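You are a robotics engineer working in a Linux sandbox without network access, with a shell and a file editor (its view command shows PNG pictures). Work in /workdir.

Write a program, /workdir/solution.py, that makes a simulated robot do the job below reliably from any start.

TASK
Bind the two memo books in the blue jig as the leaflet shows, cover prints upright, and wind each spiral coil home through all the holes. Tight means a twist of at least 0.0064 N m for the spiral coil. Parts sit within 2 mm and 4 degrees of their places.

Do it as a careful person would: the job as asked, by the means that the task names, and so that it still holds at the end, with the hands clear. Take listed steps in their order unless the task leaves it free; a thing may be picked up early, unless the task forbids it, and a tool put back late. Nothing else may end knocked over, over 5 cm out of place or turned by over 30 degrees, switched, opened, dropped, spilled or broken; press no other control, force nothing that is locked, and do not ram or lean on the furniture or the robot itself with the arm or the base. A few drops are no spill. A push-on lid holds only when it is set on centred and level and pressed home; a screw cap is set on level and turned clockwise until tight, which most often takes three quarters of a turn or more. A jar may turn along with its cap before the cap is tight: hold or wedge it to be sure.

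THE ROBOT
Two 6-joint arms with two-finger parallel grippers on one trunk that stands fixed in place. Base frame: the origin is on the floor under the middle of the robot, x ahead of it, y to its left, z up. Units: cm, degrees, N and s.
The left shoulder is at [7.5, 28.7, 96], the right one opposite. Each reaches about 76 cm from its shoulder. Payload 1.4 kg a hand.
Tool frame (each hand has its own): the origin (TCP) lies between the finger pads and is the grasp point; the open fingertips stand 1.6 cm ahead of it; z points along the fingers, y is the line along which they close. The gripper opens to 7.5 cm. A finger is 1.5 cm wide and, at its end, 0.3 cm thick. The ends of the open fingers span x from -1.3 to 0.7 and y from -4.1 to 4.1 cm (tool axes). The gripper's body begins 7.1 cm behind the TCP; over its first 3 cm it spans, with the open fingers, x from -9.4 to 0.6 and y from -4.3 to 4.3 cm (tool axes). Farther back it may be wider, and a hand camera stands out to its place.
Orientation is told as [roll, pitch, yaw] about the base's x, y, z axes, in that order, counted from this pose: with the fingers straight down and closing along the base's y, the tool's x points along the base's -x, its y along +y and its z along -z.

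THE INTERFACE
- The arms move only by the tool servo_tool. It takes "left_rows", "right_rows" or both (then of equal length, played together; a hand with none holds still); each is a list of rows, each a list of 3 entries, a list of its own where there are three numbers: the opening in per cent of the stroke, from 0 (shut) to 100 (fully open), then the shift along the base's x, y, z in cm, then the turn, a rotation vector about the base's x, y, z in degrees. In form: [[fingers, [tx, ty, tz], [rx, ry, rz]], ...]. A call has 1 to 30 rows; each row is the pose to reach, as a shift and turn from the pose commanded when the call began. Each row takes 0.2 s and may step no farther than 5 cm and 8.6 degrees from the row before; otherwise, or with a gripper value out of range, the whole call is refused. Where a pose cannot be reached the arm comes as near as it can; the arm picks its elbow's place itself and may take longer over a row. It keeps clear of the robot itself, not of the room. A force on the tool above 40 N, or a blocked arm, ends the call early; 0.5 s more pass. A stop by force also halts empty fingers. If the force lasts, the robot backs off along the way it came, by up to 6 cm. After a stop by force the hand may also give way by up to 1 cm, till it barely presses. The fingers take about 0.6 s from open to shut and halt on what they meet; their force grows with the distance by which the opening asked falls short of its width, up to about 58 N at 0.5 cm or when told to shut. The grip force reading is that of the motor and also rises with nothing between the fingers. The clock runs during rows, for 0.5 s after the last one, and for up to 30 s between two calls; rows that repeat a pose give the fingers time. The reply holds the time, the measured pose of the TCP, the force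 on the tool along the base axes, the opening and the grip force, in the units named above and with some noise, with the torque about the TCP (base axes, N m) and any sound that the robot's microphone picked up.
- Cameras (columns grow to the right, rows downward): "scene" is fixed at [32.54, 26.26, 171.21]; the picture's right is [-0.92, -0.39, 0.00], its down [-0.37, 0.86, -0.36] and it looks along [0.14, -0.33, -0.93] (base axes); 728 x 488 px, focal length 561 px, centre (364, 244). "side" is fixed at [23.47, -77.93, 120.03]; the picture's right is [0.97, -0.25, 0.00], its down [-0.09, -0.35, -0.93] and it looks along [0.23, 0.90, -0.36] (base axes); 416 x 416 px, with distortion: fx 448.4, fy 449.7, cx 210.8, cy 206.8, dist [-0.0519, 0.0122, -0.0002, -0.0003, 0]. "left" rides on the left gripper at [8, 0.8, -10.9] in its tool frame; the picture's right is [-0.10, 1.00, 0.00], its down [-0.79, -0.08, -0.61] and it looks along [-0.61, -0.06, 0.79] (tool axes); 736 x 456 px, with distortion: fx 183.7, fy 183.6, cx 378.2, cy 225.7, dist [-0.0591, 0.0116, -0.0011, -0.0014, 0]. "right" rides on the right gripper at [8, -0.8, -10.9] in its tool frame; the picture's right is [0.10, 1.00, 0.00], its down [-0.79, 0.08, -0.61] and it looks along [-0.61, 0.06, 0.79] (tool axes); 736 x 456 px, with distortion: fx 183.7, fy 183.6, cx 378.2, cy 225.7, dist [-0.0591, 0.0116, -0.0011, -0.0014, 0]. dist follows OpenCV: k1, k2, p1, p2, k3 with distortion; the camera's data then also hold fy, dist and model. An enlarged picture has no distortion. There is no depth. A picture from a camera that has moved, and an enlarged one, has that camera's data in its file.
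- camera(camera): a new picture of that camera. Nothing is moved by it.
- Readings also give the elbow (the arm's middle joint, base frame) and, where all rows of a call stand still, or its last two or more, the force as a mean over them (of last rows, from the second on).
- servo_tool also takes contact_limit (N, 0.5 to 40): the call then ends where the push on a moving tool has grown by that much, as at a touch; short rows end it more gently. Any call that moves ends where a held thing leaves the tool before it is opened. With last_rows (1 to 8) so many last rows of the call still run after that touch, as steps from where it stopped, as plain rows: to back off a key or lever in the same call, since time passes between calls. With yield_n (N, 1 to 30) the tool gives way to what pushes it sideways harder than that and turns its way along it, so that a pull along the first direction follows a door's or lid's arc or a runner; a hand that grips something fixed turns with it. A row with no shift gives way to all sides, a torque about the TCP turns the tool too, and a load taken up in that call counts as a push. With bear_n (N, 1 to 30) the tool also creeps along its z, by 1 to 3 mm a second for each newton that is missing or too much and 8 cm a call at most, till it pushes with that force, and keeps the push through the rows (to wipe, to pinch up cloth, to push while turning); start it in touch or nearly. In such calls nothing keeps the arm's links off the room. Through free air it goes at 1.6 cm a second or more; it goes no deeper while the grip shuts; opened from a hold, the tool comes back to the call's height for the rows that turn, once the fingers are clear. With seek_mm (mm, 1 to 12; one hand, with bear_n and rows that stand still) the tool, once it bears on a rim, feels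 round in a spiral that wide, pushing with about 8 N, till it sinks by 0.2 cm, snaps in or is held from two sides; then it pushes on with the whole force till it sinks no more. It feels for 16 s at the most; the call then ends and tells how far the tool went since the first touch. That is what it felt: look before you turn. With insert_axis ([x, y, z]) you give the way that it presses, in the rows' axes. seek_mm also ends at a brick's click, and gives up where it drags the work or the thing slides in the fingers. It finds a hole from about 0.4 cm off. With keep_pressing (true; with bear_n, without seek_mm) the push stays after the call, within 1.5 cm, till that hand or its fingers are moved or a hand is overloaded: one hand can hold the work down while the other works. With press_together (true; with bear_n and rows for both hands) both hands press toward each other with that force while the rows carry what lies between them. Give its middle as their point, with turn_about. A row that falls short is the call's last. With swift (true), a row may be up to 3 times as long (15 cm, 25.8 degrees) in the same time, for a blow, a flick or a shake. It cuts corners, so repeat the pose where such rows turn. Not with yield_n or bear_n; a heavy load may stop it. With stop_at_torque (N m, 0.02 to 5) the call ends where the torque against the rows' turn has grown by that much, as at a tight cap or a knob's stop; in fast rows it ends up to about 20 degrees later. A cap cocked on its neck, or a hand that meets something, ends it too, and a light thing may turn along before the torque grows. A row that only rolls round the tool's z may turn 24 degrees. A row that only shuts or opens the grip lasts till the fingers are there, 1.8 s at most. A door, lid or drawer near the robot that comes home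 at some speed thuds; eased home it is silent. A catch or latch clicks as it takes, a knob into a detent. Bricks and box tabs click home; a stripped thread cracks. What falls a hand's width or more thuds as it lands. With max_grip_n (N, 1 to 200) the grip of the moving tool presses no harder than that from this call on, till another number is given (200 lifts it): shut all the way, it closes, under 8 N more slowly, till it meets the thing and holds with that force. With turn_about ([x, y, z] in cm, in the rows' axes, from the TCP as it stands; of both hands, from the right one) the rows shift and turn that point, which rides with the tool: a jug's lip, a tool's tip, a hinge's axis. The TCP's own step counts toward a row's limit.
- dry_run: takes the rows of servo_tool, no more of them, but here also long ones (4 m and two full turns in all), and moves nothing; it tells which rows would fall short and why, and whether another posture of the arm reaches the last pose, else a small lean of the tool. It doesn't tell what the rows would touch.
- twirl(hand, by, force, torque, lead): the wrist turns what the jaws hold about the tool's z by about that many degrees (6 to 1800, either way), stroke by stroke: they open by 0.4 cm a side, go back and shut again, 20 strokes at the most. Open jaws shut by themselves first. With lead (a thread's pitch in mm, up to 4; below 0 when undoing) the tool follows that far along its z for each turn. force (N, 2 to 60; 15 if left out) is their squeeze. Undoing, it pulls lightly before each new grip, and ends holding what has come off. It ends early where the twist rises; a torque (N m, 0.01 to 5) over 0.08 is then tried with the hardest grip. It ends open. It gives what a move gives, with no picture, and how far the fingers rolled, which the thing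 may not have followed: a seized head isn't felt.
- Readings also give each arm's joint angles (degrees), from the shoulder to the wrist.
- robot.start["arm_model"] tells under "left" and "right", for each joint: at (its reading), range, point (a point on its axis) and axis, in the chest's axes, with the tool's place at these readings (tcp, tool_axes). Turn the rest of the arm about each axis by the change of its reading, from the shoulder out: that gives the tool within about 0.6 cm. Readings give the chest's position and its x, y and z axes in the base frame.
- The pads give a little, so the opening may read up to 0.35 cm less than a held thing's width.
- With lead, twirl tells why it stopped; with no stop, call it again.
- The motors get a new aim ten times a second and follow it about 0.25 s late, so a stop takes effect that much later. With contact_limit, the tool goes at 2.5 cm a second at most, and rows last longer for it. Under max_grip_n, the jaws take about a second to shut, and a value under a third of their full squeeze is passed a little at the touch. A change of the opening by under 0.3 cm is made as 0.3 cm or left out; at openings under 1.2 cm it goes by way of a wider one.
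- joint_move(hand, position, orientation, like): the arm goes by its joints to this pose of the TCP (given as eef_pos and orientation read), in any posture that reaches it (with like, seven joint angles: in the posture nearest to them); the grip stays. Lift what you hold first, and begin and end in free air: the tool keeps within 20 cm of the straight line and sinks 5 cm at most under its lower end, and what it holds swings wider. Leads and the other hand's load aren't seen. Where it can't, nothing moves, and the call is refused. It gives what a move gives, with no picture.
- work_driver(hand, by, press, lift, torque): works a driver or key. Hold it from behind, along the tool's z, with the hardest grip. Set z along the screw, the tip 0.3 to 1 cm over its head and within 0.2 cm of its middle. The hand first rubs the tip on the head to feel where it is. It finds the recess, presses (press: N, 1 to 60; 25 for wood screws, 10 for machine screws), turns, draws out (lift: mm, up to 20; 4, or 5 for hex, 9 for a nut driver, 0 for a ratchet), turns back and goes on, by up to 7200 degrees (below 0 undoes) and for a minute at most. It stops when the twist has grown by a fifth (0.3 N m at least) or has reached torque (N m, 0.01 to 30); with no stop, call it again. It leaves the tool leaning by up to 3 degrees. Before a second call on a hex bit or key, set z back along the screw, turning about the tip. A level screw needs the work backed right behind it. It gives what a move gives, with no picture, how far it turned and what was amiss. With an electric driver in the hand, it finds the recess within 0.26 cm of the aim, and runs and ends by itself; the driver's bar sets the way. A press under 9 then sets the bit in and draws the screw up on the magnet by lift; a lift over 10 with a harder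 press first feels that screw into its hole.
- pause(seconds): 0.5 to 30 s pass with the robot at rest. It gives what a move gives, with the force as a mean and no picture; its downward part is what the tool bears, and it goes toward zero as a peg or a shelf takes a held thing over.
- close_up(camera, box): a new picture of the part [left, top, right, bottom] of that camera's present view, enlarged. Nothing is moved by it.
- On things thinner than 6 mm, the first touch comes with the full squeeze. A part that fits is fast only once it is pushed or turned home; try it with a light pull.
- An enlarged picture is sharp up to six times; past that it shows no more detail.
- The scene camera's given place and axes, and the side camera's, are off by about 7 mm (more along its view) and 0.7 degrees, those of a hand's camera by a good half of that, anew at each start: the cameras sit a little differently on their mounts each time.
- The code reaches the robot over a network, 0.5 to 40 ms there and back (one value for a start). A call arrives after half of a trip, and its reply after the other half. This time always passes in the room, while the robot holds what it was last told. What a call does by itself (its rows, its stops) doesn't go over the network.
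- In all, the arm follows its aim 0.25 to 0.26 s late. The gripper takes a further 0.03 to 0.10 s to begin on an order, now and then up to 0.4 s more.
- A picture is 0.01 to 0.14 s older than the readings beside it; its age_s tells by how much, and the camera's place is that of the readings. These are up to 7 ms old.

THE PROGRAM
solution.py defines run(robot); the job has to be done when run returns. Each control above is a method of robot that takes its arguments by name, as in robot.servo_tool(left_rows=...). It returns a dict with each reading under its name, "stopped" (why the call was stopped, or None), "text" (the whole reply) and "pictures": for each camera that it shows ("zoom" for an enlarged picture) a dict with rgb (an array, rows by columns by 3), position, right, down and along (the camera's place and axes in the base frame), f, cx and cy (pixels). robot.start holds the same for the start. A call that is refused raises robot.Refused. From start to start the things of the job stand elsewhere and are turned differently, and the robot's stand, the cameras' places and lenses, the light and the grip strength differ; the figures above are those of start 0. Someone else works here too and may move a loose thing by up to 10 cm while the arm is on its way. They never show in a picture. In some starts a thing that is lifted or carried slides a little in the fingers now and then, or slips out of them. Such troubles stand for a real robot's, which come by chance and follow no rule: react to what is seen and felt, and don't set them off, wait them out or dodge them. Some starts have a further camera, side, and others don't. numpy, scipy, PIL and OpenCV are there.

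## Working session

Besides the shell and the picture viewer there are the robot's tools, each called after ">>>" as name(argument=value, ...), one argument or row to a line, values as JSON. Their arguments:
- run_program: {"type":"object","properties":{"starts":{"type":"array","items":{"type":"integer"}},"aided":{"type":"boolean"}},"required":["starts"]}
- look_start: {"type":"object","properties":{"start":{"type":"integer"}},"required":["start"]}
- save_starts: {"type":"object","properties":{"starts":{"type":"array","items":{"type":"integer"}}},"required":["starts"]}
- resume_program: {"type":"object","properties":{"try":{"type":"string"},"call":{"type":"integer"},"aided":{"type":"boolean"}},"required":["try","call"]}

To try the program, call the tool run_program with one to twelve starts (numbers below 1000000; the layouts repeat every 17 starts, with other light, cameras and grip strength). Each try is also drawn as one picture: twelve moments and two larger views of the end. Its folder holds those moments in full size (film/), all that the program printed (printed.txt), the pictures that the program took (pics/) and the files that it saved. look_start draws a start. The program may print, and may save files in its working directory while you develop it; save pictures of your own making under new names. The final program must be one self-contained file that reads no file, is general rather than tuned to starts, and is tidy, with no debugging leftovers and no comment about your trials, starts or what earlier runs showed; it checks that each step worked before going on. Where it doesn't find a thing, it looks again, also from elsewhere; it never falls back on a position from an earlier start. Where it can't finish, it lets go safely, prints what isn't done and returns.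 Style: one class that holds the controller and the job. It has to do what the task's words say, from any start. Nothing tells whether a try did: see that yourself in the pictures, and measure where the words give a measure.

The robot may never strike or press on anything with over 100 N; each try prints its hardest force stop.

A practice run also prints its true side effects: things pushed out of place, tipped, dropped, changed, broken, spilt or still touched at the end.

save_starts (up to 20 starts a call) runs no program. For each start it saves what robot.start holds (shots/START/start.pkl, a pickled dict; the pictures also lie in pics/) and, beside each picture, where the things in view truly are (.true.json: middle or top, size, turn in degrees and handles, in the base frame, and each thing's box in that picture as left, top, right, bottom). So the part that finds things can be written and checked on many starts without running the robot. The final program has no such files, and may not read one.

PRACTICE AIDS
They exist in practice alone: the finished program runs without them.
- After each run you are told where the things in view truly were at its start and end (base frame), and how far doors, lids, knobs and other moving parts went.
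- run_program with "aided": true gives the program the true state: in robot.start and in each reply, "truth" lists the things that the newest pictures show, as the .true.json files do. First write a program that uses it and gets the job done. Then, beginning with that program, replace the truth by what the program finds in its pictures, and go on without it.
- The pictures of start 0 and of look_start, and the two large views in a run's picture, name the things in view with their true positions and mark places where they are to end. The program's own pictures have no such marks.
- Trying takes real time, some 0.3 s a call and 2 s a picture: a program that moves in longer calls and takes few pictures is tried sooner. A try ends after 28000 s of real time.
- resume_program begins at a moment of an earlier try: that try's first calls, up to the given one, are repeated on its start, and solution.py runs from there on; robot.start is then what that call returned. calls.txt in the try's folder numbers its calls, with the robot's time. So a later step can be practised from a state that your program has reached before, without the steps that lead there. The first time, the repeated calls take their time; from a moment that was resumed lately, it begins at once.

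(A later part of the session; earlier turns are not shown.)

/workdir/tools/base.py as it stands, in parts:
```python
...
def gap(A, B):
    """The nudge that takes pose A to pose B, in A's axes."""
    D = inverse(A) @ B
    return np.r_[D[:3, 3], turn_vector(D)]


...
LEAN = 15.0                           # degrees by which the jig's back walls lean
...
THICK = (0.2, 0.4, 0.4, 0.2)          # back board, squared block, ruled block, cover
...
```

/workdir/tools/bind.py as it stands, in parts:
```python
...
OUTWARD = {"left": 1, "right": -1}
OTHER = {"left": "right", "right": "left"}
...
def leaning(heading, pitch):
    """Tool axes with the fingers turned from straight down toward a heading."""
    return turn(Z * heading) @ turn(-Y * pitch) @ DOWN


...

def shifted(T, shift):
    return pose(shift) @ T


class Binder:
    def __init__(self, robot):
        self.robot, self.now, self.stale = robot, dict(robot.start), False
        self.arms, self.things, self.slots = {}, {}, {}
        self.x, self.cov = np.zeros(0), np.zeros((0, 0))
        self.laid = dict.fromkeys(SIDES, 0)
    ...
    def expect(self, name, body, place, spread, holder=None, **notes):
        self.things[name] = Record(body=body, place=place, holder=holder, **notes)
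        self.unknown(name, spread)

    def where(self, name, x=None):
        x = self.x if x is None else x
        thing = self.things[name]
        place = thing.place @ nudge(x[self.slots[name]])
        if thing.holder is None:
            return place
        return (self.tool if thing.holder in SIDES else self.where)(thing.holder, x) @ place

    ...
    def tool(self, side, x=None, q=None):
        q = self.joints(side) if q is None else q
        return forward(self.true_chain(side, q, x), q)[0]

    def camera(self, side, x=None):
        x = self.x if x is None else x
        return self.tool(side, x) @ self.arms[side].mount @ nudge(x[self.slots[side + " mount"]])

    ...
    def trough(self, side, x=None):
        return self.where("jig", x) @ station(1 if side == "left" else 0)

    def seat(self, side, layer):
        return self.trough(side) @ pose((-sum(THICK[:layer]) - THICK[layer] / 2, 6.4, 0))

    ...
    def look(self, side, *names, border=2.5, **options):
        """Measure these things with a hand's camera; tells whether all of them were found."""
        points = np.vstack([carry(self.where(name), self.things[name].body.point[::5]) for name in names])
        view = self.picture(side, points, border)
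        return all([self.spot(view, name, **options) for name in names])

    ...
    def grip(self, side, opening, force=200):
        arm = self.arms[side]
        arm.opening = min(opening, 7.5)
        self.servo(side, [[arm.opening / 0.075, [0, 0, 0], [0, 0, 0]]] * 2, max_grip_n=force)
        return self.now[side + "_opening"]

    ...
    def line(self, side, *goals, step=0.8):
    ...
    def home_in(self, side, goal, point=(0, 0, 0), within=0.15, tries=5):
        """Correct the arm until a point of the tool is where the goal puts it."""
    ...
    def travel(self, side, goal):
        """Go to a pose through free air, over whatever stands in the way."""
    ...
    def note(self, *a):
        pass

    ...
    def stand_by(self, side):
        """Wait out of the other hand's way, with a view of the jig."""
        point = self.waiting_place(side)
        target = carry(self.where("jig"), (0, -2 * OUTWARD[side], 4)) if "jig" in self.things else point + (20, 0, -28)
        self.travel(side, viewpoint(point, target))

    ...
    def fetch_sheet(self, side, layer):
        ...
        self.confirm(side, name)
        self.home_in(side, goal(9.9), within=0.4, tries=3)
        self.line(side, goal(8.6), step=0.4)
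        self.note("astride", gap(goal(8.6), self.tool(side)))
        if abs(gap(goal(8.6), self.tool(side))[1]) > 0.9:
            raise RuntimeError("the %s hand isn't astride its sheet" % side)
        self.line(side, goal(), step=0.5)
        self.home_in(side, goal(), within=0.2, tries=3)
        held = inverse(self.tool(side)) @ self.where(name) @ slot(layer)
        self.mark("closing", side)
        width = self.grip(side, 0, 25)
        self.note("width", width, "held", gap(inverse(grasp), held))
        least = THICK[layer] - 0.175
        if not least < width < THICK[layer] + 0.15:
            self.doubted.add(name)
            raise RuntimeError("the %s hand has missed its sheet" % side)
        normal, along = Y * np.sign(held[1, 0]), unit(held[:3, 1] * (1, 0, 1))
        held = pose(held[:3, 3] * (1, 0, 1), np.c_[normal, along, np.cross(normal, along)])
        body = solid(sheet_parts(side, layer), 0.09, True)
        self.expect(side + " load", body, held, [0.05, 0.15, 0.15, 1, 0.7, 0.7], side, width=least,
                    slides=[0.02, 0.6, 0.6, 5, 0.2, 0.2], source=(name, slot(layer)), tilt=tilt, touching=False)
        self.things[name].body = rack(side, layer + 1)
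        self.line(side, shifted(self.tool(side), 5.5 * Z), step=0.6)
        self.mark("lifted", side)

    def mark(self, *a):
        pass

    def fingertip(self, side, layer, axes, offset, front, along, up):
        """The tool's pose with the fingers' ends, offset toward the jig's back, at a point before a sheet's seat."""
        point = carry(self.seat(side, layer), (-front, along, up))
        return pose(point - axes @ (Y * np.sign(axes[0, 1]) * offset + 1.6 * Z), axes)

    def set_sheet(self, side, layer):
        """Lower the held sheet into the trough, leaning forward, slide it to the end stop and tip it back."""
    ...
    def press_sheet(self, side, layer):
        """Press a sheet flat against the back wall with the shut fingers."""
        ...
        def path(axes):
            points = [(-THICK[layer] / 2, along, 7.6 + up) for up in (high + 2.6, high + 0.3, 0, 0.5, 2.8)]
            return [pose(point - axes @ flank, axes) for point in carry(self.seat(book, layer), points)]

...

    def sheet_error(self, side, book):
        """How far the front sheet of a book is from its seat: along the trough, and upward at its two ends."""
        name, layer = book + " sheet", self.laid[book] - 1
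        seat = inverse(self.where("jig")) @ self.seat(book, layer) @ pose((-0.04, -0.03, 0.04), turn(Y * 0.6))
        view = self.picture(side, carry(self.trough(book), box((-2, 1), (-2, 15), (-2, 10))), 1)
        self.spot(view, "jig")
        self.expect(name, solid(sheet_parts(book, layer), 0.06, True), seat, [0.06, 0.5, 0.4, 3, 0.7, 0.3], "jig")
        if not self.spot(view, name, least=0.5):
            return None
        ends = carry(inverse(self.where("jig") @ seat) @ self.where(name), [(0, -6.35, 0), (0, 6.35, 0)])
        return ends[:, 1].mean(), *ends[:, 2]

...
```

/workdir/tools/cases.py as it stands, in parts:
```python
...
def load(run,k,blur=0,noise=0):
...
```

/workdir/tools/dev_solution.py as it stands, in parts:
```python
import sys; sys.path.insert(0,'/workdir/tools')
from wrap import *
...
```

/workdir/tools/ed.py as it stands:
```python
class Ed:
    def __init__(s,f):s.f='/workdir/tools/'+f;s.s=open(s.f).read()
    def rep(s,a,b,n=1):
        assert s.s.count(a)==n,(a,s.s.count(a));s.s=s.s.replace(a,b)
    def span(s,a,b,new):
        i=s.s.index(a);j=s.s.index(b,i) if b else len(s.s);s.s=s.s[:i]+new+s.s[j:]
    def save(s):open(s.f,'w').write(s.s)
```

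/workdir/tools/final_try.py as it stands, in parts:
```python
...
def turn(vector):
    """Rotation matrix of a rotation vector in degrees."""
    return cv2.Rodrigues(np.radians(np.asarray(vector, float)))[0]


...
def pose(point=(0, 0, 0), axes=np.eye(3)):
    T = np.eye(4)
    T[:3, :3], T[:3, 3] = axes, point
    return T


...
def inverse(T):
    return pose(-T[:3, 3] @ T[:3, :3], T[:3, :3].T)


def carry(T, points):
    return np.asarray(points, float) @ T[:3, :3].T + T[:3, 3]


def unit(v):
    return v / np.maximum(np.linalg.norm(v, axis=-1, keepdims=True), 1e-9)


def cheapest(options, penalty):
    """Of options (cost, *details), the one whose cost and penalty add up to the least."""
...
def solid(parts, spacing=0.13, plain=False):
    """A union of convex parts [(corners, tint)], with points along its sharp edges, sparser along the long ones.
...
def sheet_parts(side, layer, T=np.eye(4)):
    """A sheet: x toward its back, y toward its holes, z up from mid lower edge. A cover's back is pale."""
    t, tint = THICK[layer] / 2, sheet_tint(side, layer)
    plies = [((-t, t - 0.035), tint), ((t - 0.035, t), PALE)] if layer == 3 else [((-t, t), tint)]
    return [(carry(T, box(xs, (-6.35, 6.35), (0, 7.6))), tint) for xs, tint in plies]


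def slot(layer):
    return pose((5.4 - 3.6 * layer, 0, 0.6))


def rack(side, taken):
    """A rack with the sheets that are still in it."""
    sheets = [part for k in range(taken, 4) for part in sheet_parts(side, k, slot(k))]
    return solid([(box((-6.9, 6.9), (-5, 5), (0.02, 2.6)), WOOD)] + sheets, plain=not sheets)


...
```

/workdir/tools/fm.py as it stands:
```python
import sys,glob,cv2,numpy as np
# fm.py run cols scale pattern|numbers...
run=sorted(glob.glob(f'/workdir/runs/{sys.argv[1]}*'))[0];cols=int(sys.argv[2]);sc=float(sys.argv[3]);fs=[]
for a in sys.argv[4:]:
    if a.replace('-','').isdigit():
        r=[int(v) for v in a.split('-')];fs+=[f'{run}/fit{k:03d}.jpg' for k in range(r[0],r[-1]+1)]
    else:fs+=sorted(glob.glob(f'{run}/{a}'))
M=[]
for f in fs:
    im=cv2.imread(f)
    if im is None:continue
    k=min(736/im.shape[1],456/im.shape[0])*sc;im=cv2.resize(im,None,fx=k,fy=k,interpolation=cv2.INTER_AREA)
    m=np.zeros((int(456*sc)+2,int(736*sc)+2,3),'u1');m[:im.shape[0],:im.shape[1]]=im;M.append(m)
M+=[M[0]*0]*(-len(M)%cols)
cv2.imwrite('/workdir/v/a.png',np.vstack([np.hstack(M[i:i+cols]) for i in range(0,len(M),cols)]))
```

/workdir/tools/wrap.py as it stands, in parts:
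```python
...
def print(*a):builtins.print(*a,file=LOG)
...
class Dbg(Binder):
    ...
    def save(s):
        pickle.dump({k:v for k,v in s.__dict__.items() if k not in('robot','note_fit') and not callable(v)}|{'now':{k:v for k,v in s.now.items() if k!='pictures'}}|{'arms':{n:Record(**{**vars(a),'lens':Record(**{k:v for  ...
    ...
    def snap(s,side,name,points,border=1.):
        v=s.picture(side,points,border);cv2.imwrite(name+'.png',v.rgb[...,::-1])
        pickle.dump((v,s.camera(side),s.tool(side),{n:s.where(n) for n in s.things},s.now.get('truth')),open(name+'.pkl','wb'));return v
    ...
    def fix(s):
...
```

>>> resume_program(
  try="112_start322",
  call=324,
)

```text
start 322: the program ran to its end; ended at 650 s after 50 calls; force stops 0; side effects: none; picture: runs/114_start322/film.png
truly, at the start (base frame, cm): back board middle [43.5, 35.6, 78.4], turned -60.0 degrees; squared block middle [40.4, 33.8, 78.4], turned -60.0 degrees; ruled block middle [37.3, 32.0, 78.4], turned -60.0 degrees; front cover middle [34.1, 30.2, 78.4], turned -60.0 degrees; back board middle [40.2, -15.4, 78.4], turned -112.0 degrees; squared block middle [36.9, -14.0, 78.4], turned -112.0 degrees; ruled block middle [33.6, -12.7, 78.4], turned -112.0 degrees; front cover middle [30.2, -11.3, 78.4], turned -112.0 degrees; spiral coil middle [30.9, 18.9, 80.1], turned -56.0 degrees; spiral coil middle [35.3, 12.2, 80.1], turned -56.0 degrees; sheet rack middle [38.8, 32.9, 75.3], turned -60.0 degrees; peg board middle [33.1, 15.5, 76.1], turned -56.0 degrees; sheet rack middle [35.2, -13.4, 75.3], turned -112.0 degrees; parts bin middle [12.0, 64.0, 109.3], turned 0.0 degrees; leaflet middle [70.0, 7.1, 87.3], turned -90.0 degrees
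truly, at the end (base frame, cm): back board middle [52.4, 17.0, 79.3], turned -90.0 degrees; squared block middle [52.1, 17.0, 79.4], turned -90.0 degrees; ruled block middle [51.7, 17.0, 79.5], turned -90.0 degrees; front cover middle [51.4, 17.0, 79.6], turned -90.0 degrees; back board middle [52.4, 1.6, 79.3], turned -90.0 degrees; squared block middle [52.1, 1.7, 79.4], turned -90.0 degrees; ruled block middle [51.7, 1.6, 79.5], turned -89.0 degrees; front cover middle [51.5, 1.5, 79.9], turned -90.0 degrees; spiral coil middle [30.9, 18.9, 80.1], turned -56.0 degrees; spiral coil middle [35.3, 12.2, 80.1], turned -56.0 degrees; sheet rack middle [35.1, -13.3, 75.3], turned -113.0 degrees; sheet rack middle [38.6, 32.8, 75.3], turned -59.0 degrees; peg board middle [33.1, 15.5, 76.1], turned -56.0 degrees; leaflet middle [70.0, 7.1, 87.3], turned -90.0 degrees; parts bin middle [12.0, 64.0, 109.3], turned 0.0 degrees
```

```bash
cd /workdir; grep -E "error|force|STOP" runs/114_start322/log.txt | cut -c1-220
```

```text
error [0.15 0.12 0.59]
   force [-0.3, 1.9, 6.9] [-2.04 -0.29  0.2  -0.3  -5.52 -3.1 ]
error [0.15 0.1  0.59]
   force [-0.6, 1.6, 8.4] [-2.03 -0.28  0.58 -0.49 -7.06 -3.84]
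error [0.15 0.06 0.56]
   force [-1.3, 1.8, 9.8] [-2.05 -0.4   0.92 -0.54 -8.15 -4.54]
error [0.14 0.03 0.54]
   force [-3.3, 3.1, 12.1] [ -1.97  -0.48   1.1   -0.85 -10.31  -5.72]
error [ 0.1  -0.05  0.53]
```

```bash
cd /workdir; cat > solution.py <<'E'
import sys; sys.path.insert(0,'/workdir/tools')
from wrap import *
def run(robot):
    d=Dbg(robot,'/workdir/runs/112_start322/state324.pkl').fix()
    side='right';layer=3
    def rep(tag):
        d.stand_by('right')
        e=d.sheet_error('right','right');print(tag,'error',np.array(e))
        for t in robot.camera(camera='scene')['truth']:
            if abs(t['centre'][1]-1.6)<2 and t['centre'][0]>50:print('   T',t['name'],t['centre'],t['yaw'],t['tilt'],t['foot_top_z'])
        return max(e[1:])<0.2
    rep('start')
    axes=turn(-Y*22)@leaning(90,28)
    def at(front,up,along):return d.fingertip(side,layer,axes,0.3,front,along,up)
    for along,deep in ((4,-1.5),(0,-2)):
        d.grip(side,0,25)
        d.travel(side,at(2.2,9,along));d.look(side,'jig')
        d.line(side,at(1.1,3,along),step=1)
        d.line(side,at(0,2.6,along),at(deep,2.6,along),step=.3)
        print('force',d.now['right_ft_force'],gap(at(.1,2.6,along),d.tool(side)))
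        d.line(side,at(1.3,3.4,along),at(2.2,9.5,along),step=.5)
        if rep('hard press'):return
E
```

```text
(no output)
```

>>> resume_program(
  try="112_start322",
  call=324,
  aided=true,
)

```text
start 322: the program ran to its end; ended at 563 s after 21 calls; force stops 0; side effects: none; picture: runs/115_start322/film.png
truly, at the start (base frame, cm): back board middle [43.5, 35.6, 78.4], turned -60.0 degrees; squared block middle [40.4, 33.8, 78.4], turned -60.0 degrees; ruled block middle [37.3, 32.0, 78.4], turned -60.0 degrees; front cover middle [34.1, 30.2, 78.4], turned -60.0 degrees; back board middle [40.2, -15.4, 78.4], turned -112.0 degrees; squared block middle [36.9, -14.0, 78.4], turned -112.0 degrees; ruled block middle [33.6, -12.7, 78.4], turned -112.0 degrees; front cover middle [30.2, -11.3, 78.4], turned -112.0 degrees; spiral coil middle [30.9, 18.9, 80.1], turned -56.0 degrees; spiral coil middle [35.3, 12.2, 80.1], turned -56.0 degrees; sheet rack middle [38.8, 32.9, 75.3], turned -60.0 degrees; peg board middle [33.1, 15.5, 76.1], turned -56.0 degrees; sheet rack middle [35.2, -13.4, 75.3], turned -112.0 degrees; parts bin middle [12.0, 64.0, 109.3], turned 0.0 degrees; leaflet middle [70.0, 7.1, 87.3], turned -90.0 degrees
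truly, at the end (base frame, cm): back board middle [52.4, 17.0, 79.3], turned -90.0 degrees; squared block middle [52.1, 17.0, 79.4], turned -90.0 degrees; ruled block middle [51.7, 17.0, 79.5], turned -90.0 degrees; front cover middle [51.4, 17.0, 79.6], turned -90.0 degrees; back board middle [52.4, 1.6, 79.4], turned -90.0 degrees; squared block middle [52.1, 1.7, 79.4], turned -90.0 degrees; ruled block middle [51.7, 1.6, 79.5], turned -90.0 degrees; front cover middle [51.5, 1.6, 80.0], turned -90.0 degrees; spiral coil middle [30.9, 18.9, 80.1], turned -56.0 degrees; spiral coil middle [35.3, 12.2, 80.1], turned -56.0 degrees; sheet rack middle [35.1, -13.3, 75.3], turned -113.0 degrees; sheet rack middle [38.6, 32.8, 75.3], turned -59.0 degrees; peg board middle [33.1, 15.5, 76.1], turned -56.0 degrees; parts bin middle [12.0, 64.0, 109.3], turned 0.0 degrees; leaflet middle [70.0, 7.1, 87.3], turned -90.0 degrees
```

```bash
cd /workdir; grep -E "error|force|STOP|  T |sheet" runs/115_start322/log.txt | cut -c1-220
```

```text
   fit145 r right sheet [-0.13 -0.    0.37  2.14 -0.35  0.69] sd [0.48 0.2  0.15 0.63 1.17 1.72] share 0.83 surprise 7 
start error [0.15 0.12 0.59]
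   T back board [52.4, 1.6, 79.4] -90.0 15 [75.7, 83.1]
   T squared block [52.1, 1.6, 79.4] -90.0 15 [75.7, 83.2]
   T ruled block [51.7, 1.6, 79.5] -90.0 15 [75.8, 83.3]
   T front cover [51.5, 1.6, 80.0] -90.0 15 [76.1, 84.0]
force [-9.6, -4.5, 2.6] [-0.14  0.27  0.68 -3.01 -0.63  0.29]
   fit148 r right sheet [-0.13 -0.01  0.37  2.16 -0.41  0.67] sd [0.5  0.21 0.16 0.65 1.19 1.76] share 0.83 surprise 6 
hard press error [0.15 0.11 0.59]
   T back board [52.4, 1.6, 79.4] -90.0 15 [75.7, 83.1]
   T squared block [52.1, 1.6, 79.4] -90.0 15 [75.7, 83.2]
   T ruled block [51.7, 1.6, 79.5] -90.0 15 [75.8, 83.3]
   T front cover [51.5, 1.6, 80.0] -90.0 15 [76.0, 84.0]
force [-10.0, -4.0, 3.2] [ 0.    0.32  0.89 -3.94 -0.42  0.86]
   fit151 r right sheet [-0.13 -0.01  0.37  2.16 -0.46  0.67] sd [0.49 0.21 0.15 0.63 1.16 1.7 ] share 0.83 surprise 7 
hard press error [0.15 0.11 0.59]
   T back board [52.4, 1.6, 79.4] -90.0 15 [75.6, 83.1]
   T squared block [52.1, 1.7, 79.4] -90.0 15 [75.7, 83.1]
   T ruled block [51.7, 1.6, 79.5] -90.0 15 [75.8, 83.3]
   T front cover [51.5, 1.6, 80.0] -90.0 15 [76.0, 84.0]
```

```bash
cd /workdir/runs; for d in $(ls -d 0[6-9]*_start* 1*_start* 2>/dev/null); do n=$(wc -l < $d/calls.txt 2>/dev/null); [ "${n:-0}" -gt 150 ] || continue; s=$(grep -h -E "Setback|Stopped" $d/printed.txt | cut -c1-110 | sort | uniq -c | head -3 | tr '\n' '|'); t=$(grep -c "   touch" $d/log.txt 2>/dev/null); ok=$(grep -c "Both books" $d/printed.txt); if [ -n "$s" ] || [ "${t:-0}" -gt 0 ]; then echo "$d ok=$ok taps=$t $s" | tr -s ' ' | cut -c1-260; fi; done | tail -40; echo; for d in $(ls -d 0[6-9]*_start* 1*_start*); do n=$(wc -l < $d/calls.txt 2>/dev/null); [ "${n:-0}" -gt 400 ] && echo ${d%%_*}; done | uniq -c | tr -s ' \n' ' '
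```

```text
061_start18 ok=0 taps=4 1 Stopped: a sheet of the left book isn't in its seat. Not done: laying the cover of the left book; laying the c|
061_start20 ok=0 taps=1 1 Stopped: the coil of the right book doesn't turn. Not done: binding the right book.|
061_start38 ok=0 taps=6 1 Stopped: a pose is out of the right arm's reach. Not done: laying the cover of the right book; binding the lef|
061_start46 ok=1 taps=1 
066_start38 ok=0 taps=6 
067_start38 ok=0 taps=1 
068_start38 ok=0 taps=7 
077_start101 ok=0 taps=0 1 Stopped: the right hand's load isn't to be seen. Not done: laying the ruled block of the right book; laying th|
077_start118 ok=0 taps=0 1 Stopped: the right rack isn't as it was. Not done: laying the ruled block of the right book; laying the cover |
077_start135 ok=0 taps=0 1 Stopped: the right hand's load isn't to be seen. Not done: laying the ruled block of the right book; laying th|
078_start109 ok=0 taps=16 3 Setback: a sheet of the right book isn't in its seat.| 1 Stopped: a sheet of the right book isn't in its seat. Not done: laying the cover of the right book; binding th|
078_start114 ok=0 taps=32 3 Setback: a sheet of the right book isn't in its seat.| 1 Stopped: a sheet of the right book isn't in its seat. Not done: laying the cover of the right book; binding th|
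088_start120 ok=1 taps=0 2 Setback: the coil doesn't catch in the right book.|
097_start220 ok=0 taps= 3 Setback: a sheet of the left book isn't in its seat.| 1 Stopped: a sheet of the left book isn't in its seat. Not done: laying the cover of the left book; laying the c|
107_start220 ok=0 taps=4 
112_start301 ok=0 taps=5 1 Setback: a sheet doesn't go down between the stops of the left trough.| 1 Setback: a sheet of the right book isn't in its seat.| 2 Setback: no free way for the left arm.|
112_start303 ok=1 taps=0 1 Setback: a move of the right arm was cut short (stopped in row 19 (right hand): the held thing left the tool; |
112_start322 ok=0 taps=16 3 Setback: a sheet of the right book isn't in its seat.| 1 Stopped: a sheet of the right book isn't in its seat. Not done: laying the cover of the right book; binding th|
114_start322 ok=0 taps=4 

 1 060 4 061 1 066 1 068 2 077 8 078 1 083 1 086 1 087 8 088 1 089 1 090 1 091 1 092 8 094 10 096 10 097 1 103 1 107 1 111 10 112 bash: 069_start24/calls.txt: No such file or directory
bash: 069_start26/calls.txt: No such file or directory
bash: 069_start35/calls.txt: No such file or directory
bash: 069_start37/calls.txt: No such file or directory
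bash: 069_start53/calls.txt: No such file or directory
bash: 069_start55/calls.txt: No such file or directory
bash: 070_start24/calls.txt: No such file or directory
bash: 071_start41/calls.txt: No such file or directory
bash: 071_start44/calls.txt: No such file or directory
bash: 071_start45/calls.txt: No such file or directory
bash: 071_start70/calls.txt: No such file or directory
bash: 071_start71/calls.txt: No such file or directory
bash: 071_start72/calls.txt: No such file or directory
bash: 072_start31/calls.txt: No such file or directory
bash: 072_start32/calls.txt: No such file or directory
bash: 072_start33/calls.txt: No such file or directory
bash: 072_start58/calls.txt: No such file or directory
bash: 072_start63/calls.txt: No such file or directory
bash: 072_start87/calls.txt: No such file or directory
bash: 073_start33/calls.txt: No such file or directory
bash: 074_start34/calls.txt: No such file or directory
bash: 074_start40/calls.txt: No such file or directory
bash: 074_start42/calls.txt: No such file or directory
bash: 074_start43/calls.txt: No such file or directory
bash: 074_start47/calls.txt: No such file or directory
bash: 074_start50/calls.txt: No such file or directory
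bash: 074_start52/calls.txt: No such file or directory
bash: 074_start89/calls.txt: No such file or directory
bash: 075_start50/calls.txt: No such file or directory
bash: 076_start101/calls.txt: No such file or directory
bash: 076_start102/calls.txt: No such file or directory
bash: 076_start103/calls.txt: No such file or directory
bash: 076_start104/calls.txt: No such file or directory
bash: 076_start105/calls.txt: No such file or directory
bash: 076_start106/calls.txt: No such file or directory
bash: 069_start24/calls.txt: No such file or directory
bash: 069_start26/calls.txt: No such file or directory
bash: 069_start35/calls.txt: No such file or directory
bash: 069_start37/calls.txt: No such file or directory
bash: 069_start53/calls.txt: No such file or directory
bash: 069_start55/calls.txt: No such file or directory
bash: 070_start24/calls.txt: No such file or directory
bash: 071_start41/calls.txt: No such file or directory
bash: 071_start44/calls.txt: No such file or directory
bash: 071_start45/calls.txt: No such file or directory
bash: 071_start70/calls.txt: No such file or directory
bash: 071_start71/calls.txt: No such file or directory
bash: 071_start72/calls.txt: No such file or directory
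bash: 072_start31/calls.txt: No such file or directory
bash: 072_start32/calls.txt: No such file or directory
bash: 072_start33/calls.txt: No such file or directory
bash: 072_start58/calls.txt: No such file or directory
bash: 072_start63/calls.txt: No such file or directory
bash: 072_start87/calls.txt: No such file or directory
bash: 073_start33/calls.txt: No such file or directory
bash: 074_start34/calls.txt: No such file or directory
bash: 074_start40/calls.txt: No such file or directory
bash: 074_start42/calls.txt: No such file or directory
bash: 074_start43/calls.txt: No such file or directory
bash: 074_start47/calls.txt: No such file or directory
bash: 074_start50/calls.txt: No such file or directory
bash: 074_start52/calls.txt: No such file or directory
bash: 074_start89/calls.txt: No such file or directory
bash: 075_start50/calls.txt: No such file or directory
bash: 076_start101/calls.txt: No such file or directory
bash: 076_start102/calls.txt: No such file or directory
bash: 076_start103/calls.txt: No such file or directory
bash: 076_start104/calls.txt: No such file or directory
bash: 076_start105/calls.txt: No such file or directory
bash: 076_start106/calls.txt: No such file or directory
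```

```bash
cd /workdir; cat tools/cases.py | head -50; ls runs/*/case001.pkl runs/*/case1*0.pkl 2>/dev/null | sed 's/.case.*//' | uniq | tr '\n' ' '; ls runs/107_start220 runs/078_start109 runs/078_start114 | grep -E "state|:" | tr '\n' ' ' | cut -c1-1500; cat runs/107_start220/solution.py | head -30
```

```text
import pickle,glob,sys
sys.path.insert(0,'/workdir/tools')
import base
from base import *
np.set_printoptions(precision=2,suppress=True,linewidth=200)
def load(run,k,blur=0,noise=0):
    f=glob.glob(f'/workdir/runs/{run}*/case{k:03d}.pkl')
    if not f:return None
    v,body,T0,T,hiding,search,name=pickle.load(open(f[0],'rb'))
    rgb=cv2.imdecode(v['rgb'],1)
    if not hasattr(body,'plain'):body.plain=len(body.planes)<2
    if blur:rgb=np.clip(cv2.GaussianBlur(rgb.astype('f4'),(0,0),blur)+np.random.default_rng(k).normal(0,noise,rgb.shape),0,255).astype('u1')
    w=base.view_of(dict(rgb=rgb,right=X,down=Y,along=Z,position=[0,0,0],f=1,cx=0,cy=0))
    for n in('place','dist','f','centre','size','table','side'):setattr(w,n,v[n])
    return Record(view=w,body=body,T0=T0,T=T,hiding=hiding,search=search,name=name,k=k)
def fit(c,T0=None):
    T0=c.T0 if T0 is None else T0
    pivot=pose(c.body.point.mean(0)*(1-(c.body.wire>0)*(X+Y)))
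    v,G,share=base.settle([(c.view,c.body,lambda v:T0@pivot@nudge(v)@inverse(pivot),lambda v:c.hiding)],np.zeros(6),c.search)
    return v,G,share,T0@pivot@nudge(v)@inverse(pivot)
def show(c,T,name='/workdir/v/a.png',scale=2,crop=None,ret=False):
    point,pixel,normal,sides=base.edge_points(c.view,c.body,T,c.hiding,450)
    off,w=base.edge_peaks(c.view,pixel,normal,sides,6)
    im=cv2.resize(((c.view.rgb/255.)**.8*255).astype('u1'),None,fx=scale,fy=scale,interpolation=cv2.INTER_CUBIC)
    tot=(w*np.exp(-.5*(off/.9)**2)).sum(1)
    for p,n,o,ww,t in zip(pixel,normal,off,w,tot):
        q=lambda p:tuple(np.round((p+.5)*scale-.5).astype(int).tolist())
        cv2.circle(im,q(p),2,(0,255,0) if t>.15 else (255,0,0),-1)
        if t<=.15 and ww[0]>.15:cv2.line(im,q(p),q(p+o[0]*n),(255,255,0),1)
    if crop:im=im[crop[1]*scale:crop[3]*scale,crop[0]*scale:crop[2]*scale]
    if ret:return im
    cv2.imwrite(name,im[...,::-1])
runs/043_start3 runs/045_start3 runs/046_start3 runs/050_start1 runs/050_start5 runs/050_start7 runs/050_start8 runs/056_start17 runs/056_start19 runs/056_start21 runs/056_start25 runs/056_start29 runs/056_start30 runs/061_start18 runs/061_start20 runs/061_start23 runs/061_start38 runs/061_start46 runs/066_start38 runs/068_start38 runs/077_start101 runs/077_start107 runs/077_start108 runs/077_start118 runs/077_start135 runs/078_start109 runs/078_start110 runs/078_start111 runs/078_start112 runs/078_start113 runs/078_start114 runs/078_start115 runs/078_start152 runs/079_start114 runs/080_start109 runs/081_start114 runs/082_start109 runs/083_start109 runs/086_start109 runs/087_start114 runs/088_start109 runs/088_start114 runs/088_start116 runs/088_start117 runs/088_start118 runs/088_start119 runs/088_start120 runs/088_start50 runs/093_start10 runs/093_start14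 runs/093_start3 runs/094_start117 runs/094_start119 runs/094_start120 runs/094_start123 runs/094_start125 runs/094_start127 runs/094_start128 runs/094_start130 runs/078_start109: runs/078_start114: runs/107_start220: state294.pkl state302.pkl state312.pkl state326.pkl state336.pkl state353.pkl state363.pkl state379.pkl state389.pkl state407.pkl 
import sys; sys.path.insert(0,'/workdir/tools')
from wrap import *
def show(d,tag):
    r=d.robot.camera(camera="scene")
    builtins.print(tag,[(t['centre'],t['yaw'],t['foot_top_z']) for t in r["truth"] if 44<t["centre"][0]<56 and t["centre"][1]>10 and t['name'] in('front cover','back board')])
def run(robot):
    d=Dbg(robot,'/workdir/runs/103_start220/state286.pkl').fix()
    builtins.print(d.sheet_error('left','left'));show(d,'before')
    d.press_sheet('left',3,(0.9,-0.9,0));d.stand_by('left');show(d,'rubbed');builtins.print(d.sheet_error('left','left'))
    d.lay('left',3);show(d,'laid')
```

```bash
cd /workdir/tools; cp bind_v14.py bind.py; python3 - <<'E'
from ed import Ed
e=Ed('bind.py')
e.rep('''        held = inverse(self.tool(side)) @ self.where(name) @ slot(layer)
        self.mark("closing", side)
        width = self.grip(side, 0, 25)
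        self.note("width", width, "held", gap(inverse(grasp), held))
        least = THICK[layer] - 0.175
        if not least < width < THICK[layer] + 0.15:
            self.doubted.add(name)
            raise RuntimeError("the %s hand has missed its sheet" % side)
        normal, along = Y * np.sign(held[1, 0]), unit(held[:3, 1] * (1, 0, 1))
        held = pose(held[:3, 3] * (1, 0, 1), np.c_[normal, along, np.cross(normal, along)])
        body = solid(sheet_parts(side, layer), 0.09, True)
        self.expect(side + " load", body, held, [0.05, 0.15, 0.15, 1, 0.7, 0.7], side, width=least,
                    slides=[0.02, 0.6, 0.6, 5, 0.2, 0.2], source=(name, slot(layer)), tilt=tilt, touching=False)
        self.things[name].body = rack(side, layer + 1)
        self.line(side, shifted(self.tool(side), 5.5 * Z), step=0.6)
        self.mark("lifted", side)
''','''        held = squared_up(inverse(self.tool(side)) @ self.where(name) @ slot(layer))
        self.mark("closing", side)
        if not THICK[layer] - 0.175 < self.grip(side, 0, 25) < THICK[layer] + 0.15:
            self.doubted.add(name)
            raise RuntimeError("the %s hand has missed its sheet" % side)
        self.expect_sheet(side, layer, held, tilt)
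        self.things[name].body = rack(side, layer + 1)
        self.line(side, shifted(self.tool(side), 5.5 * Z), step=0.6)
        self.mark("lifted", side)

    def expect_sheet(self, side, layer, held, tilt):
        self.expect(side + " load", solid(sheet_parts(side, layer), 0.09, True), held, [0.05, 0.15, 0.15, 1, 0.7, 0.7],
                    side, width=THICK[layer] - 0.175, slides=[0.02, 0.6, 0.6, 5, 0.2, 0.2],
                    source=(side + " rack", slot(layer)), tilt=tilt, touching=False)
''')
e.rep('''def shifted(T, shift):
    return pose(shift) @ T
''','''def shifted(T, shift):
    return pose(shift) @ T


def squared_up(held):
    """A sheet's pose in a tool's axes once the fingers have shut on it."""
    normal, along = Y * np.sign(held[1, 0]), unit(held[:3, 1] * (1, 0, 1))
    return pose(held[:3, 3] * (1, 0, 1), np.c_[normal, along, np.cross(normal, along)])
''')
e.rep('''    def sheet_error(self, side, book):''','''    def pull_sheet(self, side, low, high):
        """Take a book's front sheet out again, by the strip of it that stands above the others."""
        layer, along = self.laid[side] - 1, 4.8 * np.clip((high - low) / 0.3, -1, 1)
        hardship = self.hardship(side, 1.25, ["jig", side + " sheet", OTHER[side] + " hand"])
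        askew = np.degrees((high - low) / 12.7)
        strip = pose((0, along, 7.6))

        def at(up, tilt, lean):
            axes = turn(Y * tilt) @ leaning(-90 * OUTWARD[side], lean)
            return self.fingertip(side, layer, axes, 0.62, -THICK[layer] / 2 - 0.4, along, 7.6 + up) @ pose(0.78 * X)

        def penalty(*slant):
            return hardship([at(0, *slant), at(2.5, *slant), shifted(at(0, *slant), (-2, 0, 6))])

        _, *slant = cheapest([(abs(tilt + 10) / 8 + abs(lean - 28) / 25, tilt, lean)
                              for tilt, lean in product((-10, -14, -18, -22, -26), (36, 28, 20, 10, 0))], penalty)
        self.note("plan pull", _, slant, along)
        self.stand_by(side)
        self.grip(side, 1.25)
        self.travel(side, at(2.5, *slant))
        self.look(side, "jig")
        self.line(side, at(1.4, *slant), step=0.4)
        self.home_in(side, at(1.2, *slant), 1.6 * Z)
        self.line(side, at(-0.3, *slant), step=0.25)
        self.note("landed", gap(at(0, *slant), self.tool(side)))
        sheet = self.seat(side, layer) @ pose(Z * (low + high) / 2, turn(X * askew))
        held = squared_up(inverse(self.tool(side)) @ sheet @ strip) @ inverse(strip)
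        self.note("pinch", self.grip(side, 0, 50))
        self.line(side, shifted(self.tool(side), self.trough(side)[:3, 2]), step=0.25)
        self.note("pinch", self.now[side + "_opening"])
        if self.now[side + "_opening"] < THICK[layer] - 0.175:
            raise RuntimeError("the %s hand has missed the edge of its sheet" % side)
        self.things.pop(side + " sheet", None)
        self.laid[side] = layer
        self.expect_sheet(side, layer, held, slant[0])
        edge = self.seat(side, layer) @ pose(1.8 * Z, turn(Y * (slant[0] - LEAN)))
        self.line(side, edge @ inverse(held), shifted(edge @ inverse(held), (-0.3, 0, 3)), step=0.4)
        self.note("pinch", self.now[side + "_opening"])
        self.mark("pulled", side)

    def sheet_error(self, side, book):''')
e.save()
E
cd ..; cat > solution.py <<'E'
import sys; sys.path.insert(0,'/workdir/tools')
from wrap import *
def run(robot):
    d=Dbg(robot,'/workdir/runs/112_start322/state324.pkl').fix()
    side='right';layer=3
    def rep(tag):
        d.stand_by('right')
        e=d.sheet_error('right','right');print(tag,'error',np.array(e))
        return e
    e=rep('start')
    d.pull_sheet(side,*e[1:])
    d.set_sheet(side,3)
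    d.press_sheet(side,3)
    rep('end')
E
```

```text
(no output)
```

>>> resume_program(
  try="112_start322",
  call=324,
)

```text
start 322: the program ran to its end; ended at 581 s after 40 calls; force stops 0; side effects: none; picture: runs/116_start322/film.png
truly, at the start (base frame, cm): back board middle [43.5, 35.6, 78.4], turned -60.0 degrees; squared block middle [40.4, 33.8, 78.4], turned -60.0 degrees; ruled block middle [37.3, 32.0, 78.4], turned -60.0 degrees; front cover middle [34.1, 30.2, 78.4], turned -60.0 degrees; back board middle [40.2, -15.4, 78.4], turned -112.0 degrees; squared block middle [36.9, -14.0, 78.4], turned -112.0 degrees; ruled block middle [33.6, -12.7, 78.4], turned -112.0 degrees; front cover middle [30.2, -11.3, 78.4], turned -112.0 degrees; spiral coil middle [30.9, 18.9, 80.1], turned -56.0 degrees; spiral coil middle [35.3, 12.2, 80.1], turned -56.0 degrees; sheet rack middle [38.8, 32.9, 75.3], turned -60.0 degrees; peg board middle [33.1, 15.5, 76.1], turned -56.0 degrees; sheet rack middle [35.2, -13.4, 75.3], turned -112.0 degrees; parts bin middle [12.0, 64.0, 109.3], turned 0.0 degrees; leaflet middle [70.0, 7.1, 87.3], turned -90.0 degrees
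truly, at the end (base frame, cm): back board middle [52.4, 17.0, 79.3], turned -90.0 degrees; squared block middle [52.1, 17.0, 79.4], turned -90.0 degrees; ruled block middle [51.7, 17.0, 79.5], turned -90.0 degrees; front cover middle [51.4, 17.0, 79.6], turned -90.0 degrees; back board middle [52.4, 1.6, 79.3], turned -90.0 degrees; squared block middle [52.1, 1.7, 79.4], turned -90.0 degrees; ruled block middle [51.7, 1.6, 79.5], turned -90.0 degrees; front cover middle [51.4, 1.6, 79.6], turned -90.0 degrees; spiral coil middle [30.9, 18.9, 80.1], turned -56.0 degrees; spiral coil middle [35.3, 12.2, 80.1], turned -56.0 degrees; sheet rack middle [35.1, -13.3, 75.3], turned -113.0 degrees; sheet rack middle [38.6, 32.8, 75.3], turned -59.0 degrees; peg board middle [33.1, 15.5, 76.1], turned -56.0 degrees; leaflet middle [70.0, 7.1, 87.3], turned -90.0 degrees; parts bin middle [12.0, 64.0, 109.3], turned 0.0 degrees
```

```bash
cd /workdir; grep -v " jig " runs/116_start322/log.txt | cut -c1-190
```

```text
   travel right room 3.11 need 1.88  q [ 42.17  -6.75 108.9   41.65  89.52   2.91]
   fit145 r right sheet [-0.13 -0.    0.37  2.13 -0.37  0.69] sd [0.48 0.2  0.15 0.63 1.17 1.71] share 0.83 surprise 7 
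start error [0.15 0.12 0.59]
   plan pull 0.35 [-10, 36] 4.8
   travel right room 10.17 need 2.0  q [ 42.03  -6.44 108.8   41.6   89.53   2.87]
   travel right room 1.16 need 1.01  q [ 32.46  57.73  50.17  44.55  64.03 -52.28]
   landed [-0.32 -0.33 -0.51  0.9  -0.62 -0.23]
   pinch 0.22
   pinch 0.04
   pinch 0.04
== pulled right call 338 t=542.5
   travel right room 1.5 need -0.06  q [ 36.13  45.25  61.26  45.24  66.9  -49.3 ]
   fit149 l right load [ 0.01 -0.11 -0.27  0.18 -0.13 -0.39] sd [0.08 0.1  0.08 0.3  0.23 0.2 ] share 1.00 surprise 0 
   fit151 l right load [-0.07  0.05  0.01  0.02 -0.19  0.1 ] sd [0.07 0.09 0.08 0.25 0.2  0.16] share 0.97 surprise 1 
   fit153 r right load [ 0.01 -0.11 -0.06  0.34  0.56  0.01] sd [0.05 0.32 0.49 1.71 0.38 0.22] share 0.92 surprise 4 
== over right call 346 t=548.4
   felt [  0.04   0.01   0.55   0.69 -25.29   0.36]
   fit155 r right load [-0.03  0.   -0.04 -0.08  0.02 -0.13] sd [0.08 0.48 0.59 3.3  0.96 0.54] share 0.83 surprise 1 
   fit157 l right load [-0.02 -0.01 -0.05 -0.    0.06 -0.28] sd [0.99 1.38 0.98 1.75 1.26 1.72] share 0.87 surprise 1 
   down [  0.06  -0.04   0.49   0.71 -25.27   0.08] floor 0.6 along 0.05
== try right call 353 t=557.5
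== down right call 354 t=559.0
== laid right call 356 t=563.9
   plan press 0.04 [14, 28, 0]
   travel right room 1.99 need 1.67 [[0, 0, 0], [-1, 0, 4]] q [ 33.34  44.75  71.21  37.84  72.77 -54.3 ]
== pressed right call 362 t=575.6
   travel right room 3.07 need 1.84  q [ 42.13  -6.76 108.87  41.66  89.46   2.81]
   fit160 r right sheet [-0.03 -0.   -0.07 -0.08  0.09  0.23] sd [0.78 0.33 0.25 0.92 1.67 2.63] share 0.85 surprise 1 
end error [-0.   -0.06 -0.08]
```

```bash
cd /workdir; python3 tools/fm.py 116_start322 3 0.75 149 151 157; cat > solution.py <<'E'
import sys; sys.path.insert(0,'/workdir/tools')
from wrap import *
def run(robot):
    left=robot.start['time']<600
    d=Dbg(robot,'/workdir/runs/103_start220/state286.pkl' if left else '/workdir/runs/112_start301/state420.pkl').fix()
    side='left' if left else 'right';layer=3
    def rep(tag):
        d.stand_by(side)
        e=d.sheet_error(side,side);print(tag,'error',np.array(e))
        return e
    e=rep('start')
    d.pull_sheet(side,*e[1:])
    d.set_sheet(side,3)
    d.press_sheet(side,3)
    rep('end')
E
head -3 runs/107_start220/calls.txt; grep -n "==" runs/103_start220/log.txt | tail -8; head -5 runs/103_start220/calls.txt
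```

```text
1 2.6 s servo_tool
2 2.6 s camera
3 3.6 s pause
405:== wound left call 408 t=722.0
417:== tight left call 422 t=748.7
420:== step binding the right book call 424 t=757.4
434:== picked left call 438 t=783.2
463:== hover left call 460 t=808.5
470:== caught left call 473 t=833.0
505:== wound right call 506 t=967.5
517:== tight right call 520 t=995.1
1 2.6 s servo_tool
2 2.6 s camera
3 3.6 s pause
4 3.6 s close_up
5 6.9 s servo_tool
```

View /workdir/v/a.png

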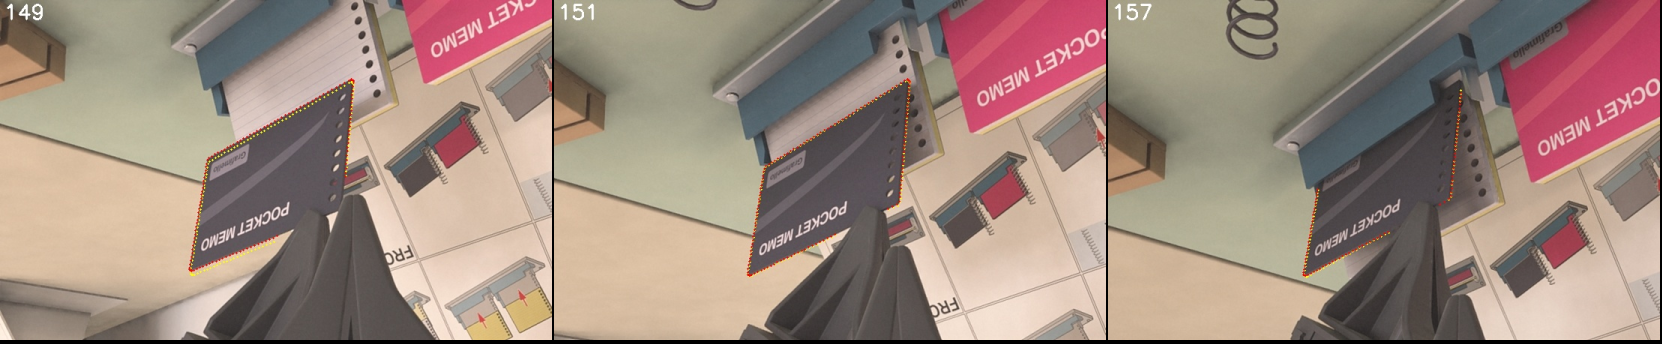

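>>> resume_program(
  try="112_start301",
  call=420,
)

```text
start 301: the program crashed; ended at 658 s after 15 calls; force stops 0; side effects: none; picture: runs/117_start301/film.png
truly, at the start (base frame, cm): back board middle [39.5, 26.6, 78.4], turned -96.0 degrees; squared block middle [35.9, 27.0, 78.4], turned -96.0 degrees; ruled block middle [32.3, 27.4, 78.4], turned -96.0 degrees; front cover middle [28.7, 27.7, 78.4], turned -96.0 degrees; back board middle [39.7, -26.0, 78.4], turned -100.0 degrees; squared block middle [36.2, -25.4, 78.4], turned -100.0 degrees; ruled block middle [32.6, -24.8, 78.4], turned -100.0 degrees; front cover middle [29.1, -24.2, 78.4], turned -100.0 degrees; spiral coil middle [36.0, -4.1, 80.1], turned -67.0 degrees; spiral coil middle [39.2, -11.4, 80.1], turned -67.0 degrees; peg board middle [37.6, -7.7, 76.1], turned -67.0 degrees; sheet rack middle [34.1, 27.2, 75.3], turned -96.0 degrees; sheet rack middle [34.4, -25.1, 75.3], turned -100.0 degrees; leaflet middle [64.6, 7.6, 87.3], turned -97.0 degrees
truly, at the end (base frame, cm): back board middle [47.4, 7.0, 79.3], turned -90.0 degrees; squared block middle [47.1, 7.0, 79.4], turned -90.0 degrees; ruled block middle [46.7, 7.0, 79.5], turned -90.0 degrees; front cover middle [46.4, 7.0, 79.6], turned -90.0 degrees; back board middle [47.4, -8.4, 79.3], turned -90.0 degrees; squared block middle [47.1, -8.4, 79.4], turned -90.0 degrees; ruled block middle [46.7, -8.4, 79.5], turned -90.0 degrees; front cover middle [46.5, -8.7, 80.3], turned -91.0 degrees; spiral coil middle [36.0, -4.1, 80.1], turned -67.0 degrees; spiral coil middle [39.2, -11.4, 80.1], turned -67.0 degrees; peg board middle [37.6, -7.7, 76.1], turned -67.0 degrees; sheet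 rack middle [34.6, -25.2, 75.3], turned -99.0 degrees; leaflet middle [64.6, 7.6, 87.3], turned -97.0 degrees; sheet rack middle [34.2, 27.1, 75.3], turned -95.0 degrees
Traceback (most recent call last):
  File "solution.py", line 12, in run
    d.pull_sheet(side,*e[1:])
    ~~~~~~~~~~~~^^^^^^^^^^^^^
  File "/workdir/tools/bind.py", line 736, in pull_sheet
    raise RuntimeError("the %s hand has missed the edge of its sheet" % side)
RuntimeError: the right hand has missed the edge of its sheet
```

>>> resume_program(
  try="107_start220",
  call=286,
)

```text
start 220: the program crashed; ended at 437 s after 1 calls; force stops 1, the hardest at 59 N; side effects: w coil cover0 is still touched; w coil white0 is still touched; picture: runs/118_start220/film.png
truly, at the start (base frame, cm): back board middle [43.5, 35.6, 78.4], turned -60.0 degrees; squared block middle [40.4, 33.8, 78.4], turned -60.0 degrees; ruled block middle [37.3, 32.0, 78.4], turned -60.0 degrees; front cover middle [34.1, 30.2, 78.4], turned -60.0 degrees; back board middle [40.2, -15.4, 78.4], turned -112.0 degrees; squared block middle [36.9, -14.0, 78.4], turned -112.0 degrees; ruled block middle [33.6, -12.7, 78.4], turned -112.0 degrees; front cover middle [30.2, -11.3, 78.4], turned -112.0 degrees; spiral coil middle [30.9, 18.9, 80.1], turned -56.0 degrees; spiral coil middle [35.3, 12.2, 80.1], turned -56.0 degrees; sheet rack middle [38.8, 32.9, 75.3], turned -60.0 degrees; sheet rack middle [35.2, -13.4, 75.3], turned -112.0 degrees; peg board middle [33.1, 15.5, 76.1], turned -56.0 degrees; parts bin middle [12.0, 64.0, 109.3], turned 0.0 degrees
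truly, at the end (base frame, cm): back board middle [52.3, 17.0, 79.4], turned -90.0 degrees; squared block middle [52.0, 17.0, 79.5], turned -90.0 degrees; ruled block middle [51.7, 16.9, 79.6], turned -90.0 degrees; front cover middle [50.9, 16.8, 81.0], turned -89.0 degrees; back board middle [52.4, 1.6, 79.3], turned -90.0 degrees; squared block middle [52.1, 1.6, 79.4], turned -90.0 degrees; ruled block middle [51.7, 1.6, 79.5], turned -90.0 degrees; front cover middle [30.1, -11.3, 78.4], turned -112.0 degrees; spiral coil middle [30.9, 18.9, 80.1], turned -56.0 degrees; spiral coil middle [35.3, 12.2, 80.1], turned -56.0 degrees; peg board middle [33.1, 15.5, 76.1], turned -56.0 degrees; leaflet middle [70.0, 7.1, 87.3], turned -90.0 degrees; sheet rack middle [38.9, 33.0, 75.3], turned -59.0 degrees; sheet rack middle [35.1, -13.4, 75.3], turned -112.0 degrees
Traceback (most recent call last):
  File "solution.py", line 11, in run
    e=rep('start')
  File "solution.py", line 8, in rep
    d.stand_by(side)
    ~~~~~~~~~~^^^^^^
  File "/workdir/tools/bind.py", line 444, in stand_by
    self.travel(side, viewpoint(point, target))
    ~~~~~~~~~~~^^^^^^^^^^^^^^^^^^^^^^^^^^^^^^^^
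  File "/workdir/tools/bind.py", line 429, in travel
    self.drive(side, best[1])
    ~~~~~~~~~~^^^^^^^^^^^^^^^
  File "/workdir/tools/bind.py", line 296, in drive
    raise RuntimeError("a move of the %s arm was cut short (%s)" % (side, why))
RuntimeError: a move of the left arm was cut short (stopped in row 5 (left hand): the force on the tool passed its limit at 59 N (the readings are from after the stop); the commanded pose is now the measured one)
```

```bash
cd /workdir; for r in 117_start301 118_start220; do grep -v -E " jig |travel" runs/$r/log.txt | cut -c1-170; tail -3 runs/$r/printed.txt; done
```

```text
   fit228 r right sheet [ 0.06 -0.19  0.56 -2.05 -0.32 -0.6 ] sd [0.71 0.38 0.31 0.99 1.47 2.18] share 0.87 surprise 7 
start error [-0.33  0.79  0.34]
   plan pull 0.03 [-10, 28] -4.8
   landed [-0.91 -1.   -1.39  1.88 -0.77 -0.85]
   pinch 0.0
   pinch 0.0
  File "/workdir/tools/bind.py", line 736, in pull_sheet
    raise RuntimeError("the %s hand has missed the edge of its sheet" % side)
RuntimeError: the right hand has missed the edge of its sheet
   call 287 servo_tool STOP stopped in row 5 (left hand): the force on the tool passed its limit at 59 N (the readings are from after the stop); the commanded pose is now
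stops so far: 1, the hardest at 59 N
stopped in row 5 (left hand): the force on the tool passed its limit at 59 N (the readings are from after the stop); the commanded pose is now the measured one
   call 287 servo_tool SHORT left hand out of reach, approached as far as the arm can: row 5 (row 5: the arm can't take that pose from this posture; short by 3.1 cm and 5
  File "/workdir/tools/bind.py", line 296, in drive
    raise RuntimeError("a move of the %s arm was cut short (%s)" % (side, why))
RuntimeError: a move of the left arm was cut short (stopped in row 5 (left hand): the force on the tool passed its limit at 59 N (the readings are from after the stop); the commanded pose is now the measured one)
```

```bash
cd /workdir; python3 - <<'E'
import pickle,sys
sys.path.insert(0,'tools')
for n in (294,302):
    print(n,pickle.load(open(f'runs/107_start220/state{n}.pkl','rb'))['now']['time'])
E
sed -n 290,345p runs/107_start220/calls.txt | awk '{printf "%s:%s:%s ",$1,$2,substr($4,1,3)}'; echo; grep == runs/107_start220/log.txt | head -3
cat > solution.py <<'E'
import sys; sys.path.insert(0,'/workdir/tools')
from wrap import *
class D(Dbg):
    on=False
    def drive(s,side,path,slack=False):
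        super().drive(side,path,slack)
        if s.on:
            T=s.tool(side);c=carry(inverse(s.seat(side,3))@T,[(-.78,.62,1.6),(-.78,-.62,1.6)])
            print('   drive',s.n,slack,c.ravel(),s.now[side+'_ft_force'])
            if c[0,2]<9.5 and not slack:s.snap(OTHER[side],'p%d'%s.n,carry(s.seat(side,3),box((-1,1),(-7,-3),(6,10))),.5)
def run(robot):
    d=D(robot,'/workdir/runs/112_start301/state420.pkl').fix()
    side='right'
    d.stand_by(side);d.on=True
    d.pull_sheet(side,.79,.34)
E
```

```text
294 473.4
302 490.7
290:443.4:ser 291:445.4:ser 292:445.4:clo 293:447.6:ser 294:449.9:ser 295:452.7:ser 296:457.0:ser 297:458.0:pau 298:458.0:clo 299:458.3:cam 300:459.3:ser 301:463.7:ser 302:463.7:clo 303:465.9:ser 304:470.7:ser 305:473.4:ser 306:477.8:ser 307:477.8:cam 308:477.8:clo 309:479.0:ser 310:483.4:ser 311:483.4:clo 312:485.6:ser 313:487.9:ser 314:490.7:ser 315:495.0:ser 316:495.0:clo 317:500.7:ser 318:500.7:clo 319:501.9:ser 320:507.9:ser 321:507.9:clo 322:510.1:ser 323:515.2:ser 324:518.0:ser 325:520.4:ser 326:521.3:ser 327:527.7:ser 328:527.7:clo 329:529.0:ser 330:534.8:ser 331:540.3:ser 332:542.7:ser 333:543.6:ser 334:548.0:ser 335:548.0:clo 336:550.3:ser 337:552.6:ser 338:555.3:ser 339:559.7:ser 340:559.7:clo 341:565.4:ser 342:565.4:clo 343:566.6:ser 344:572.6:ser 345:572.6:clo 
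== pressed left call 294 t=473.4
== pressed left call 302 t=490.7
== pressed left call 312 t=518.0
```

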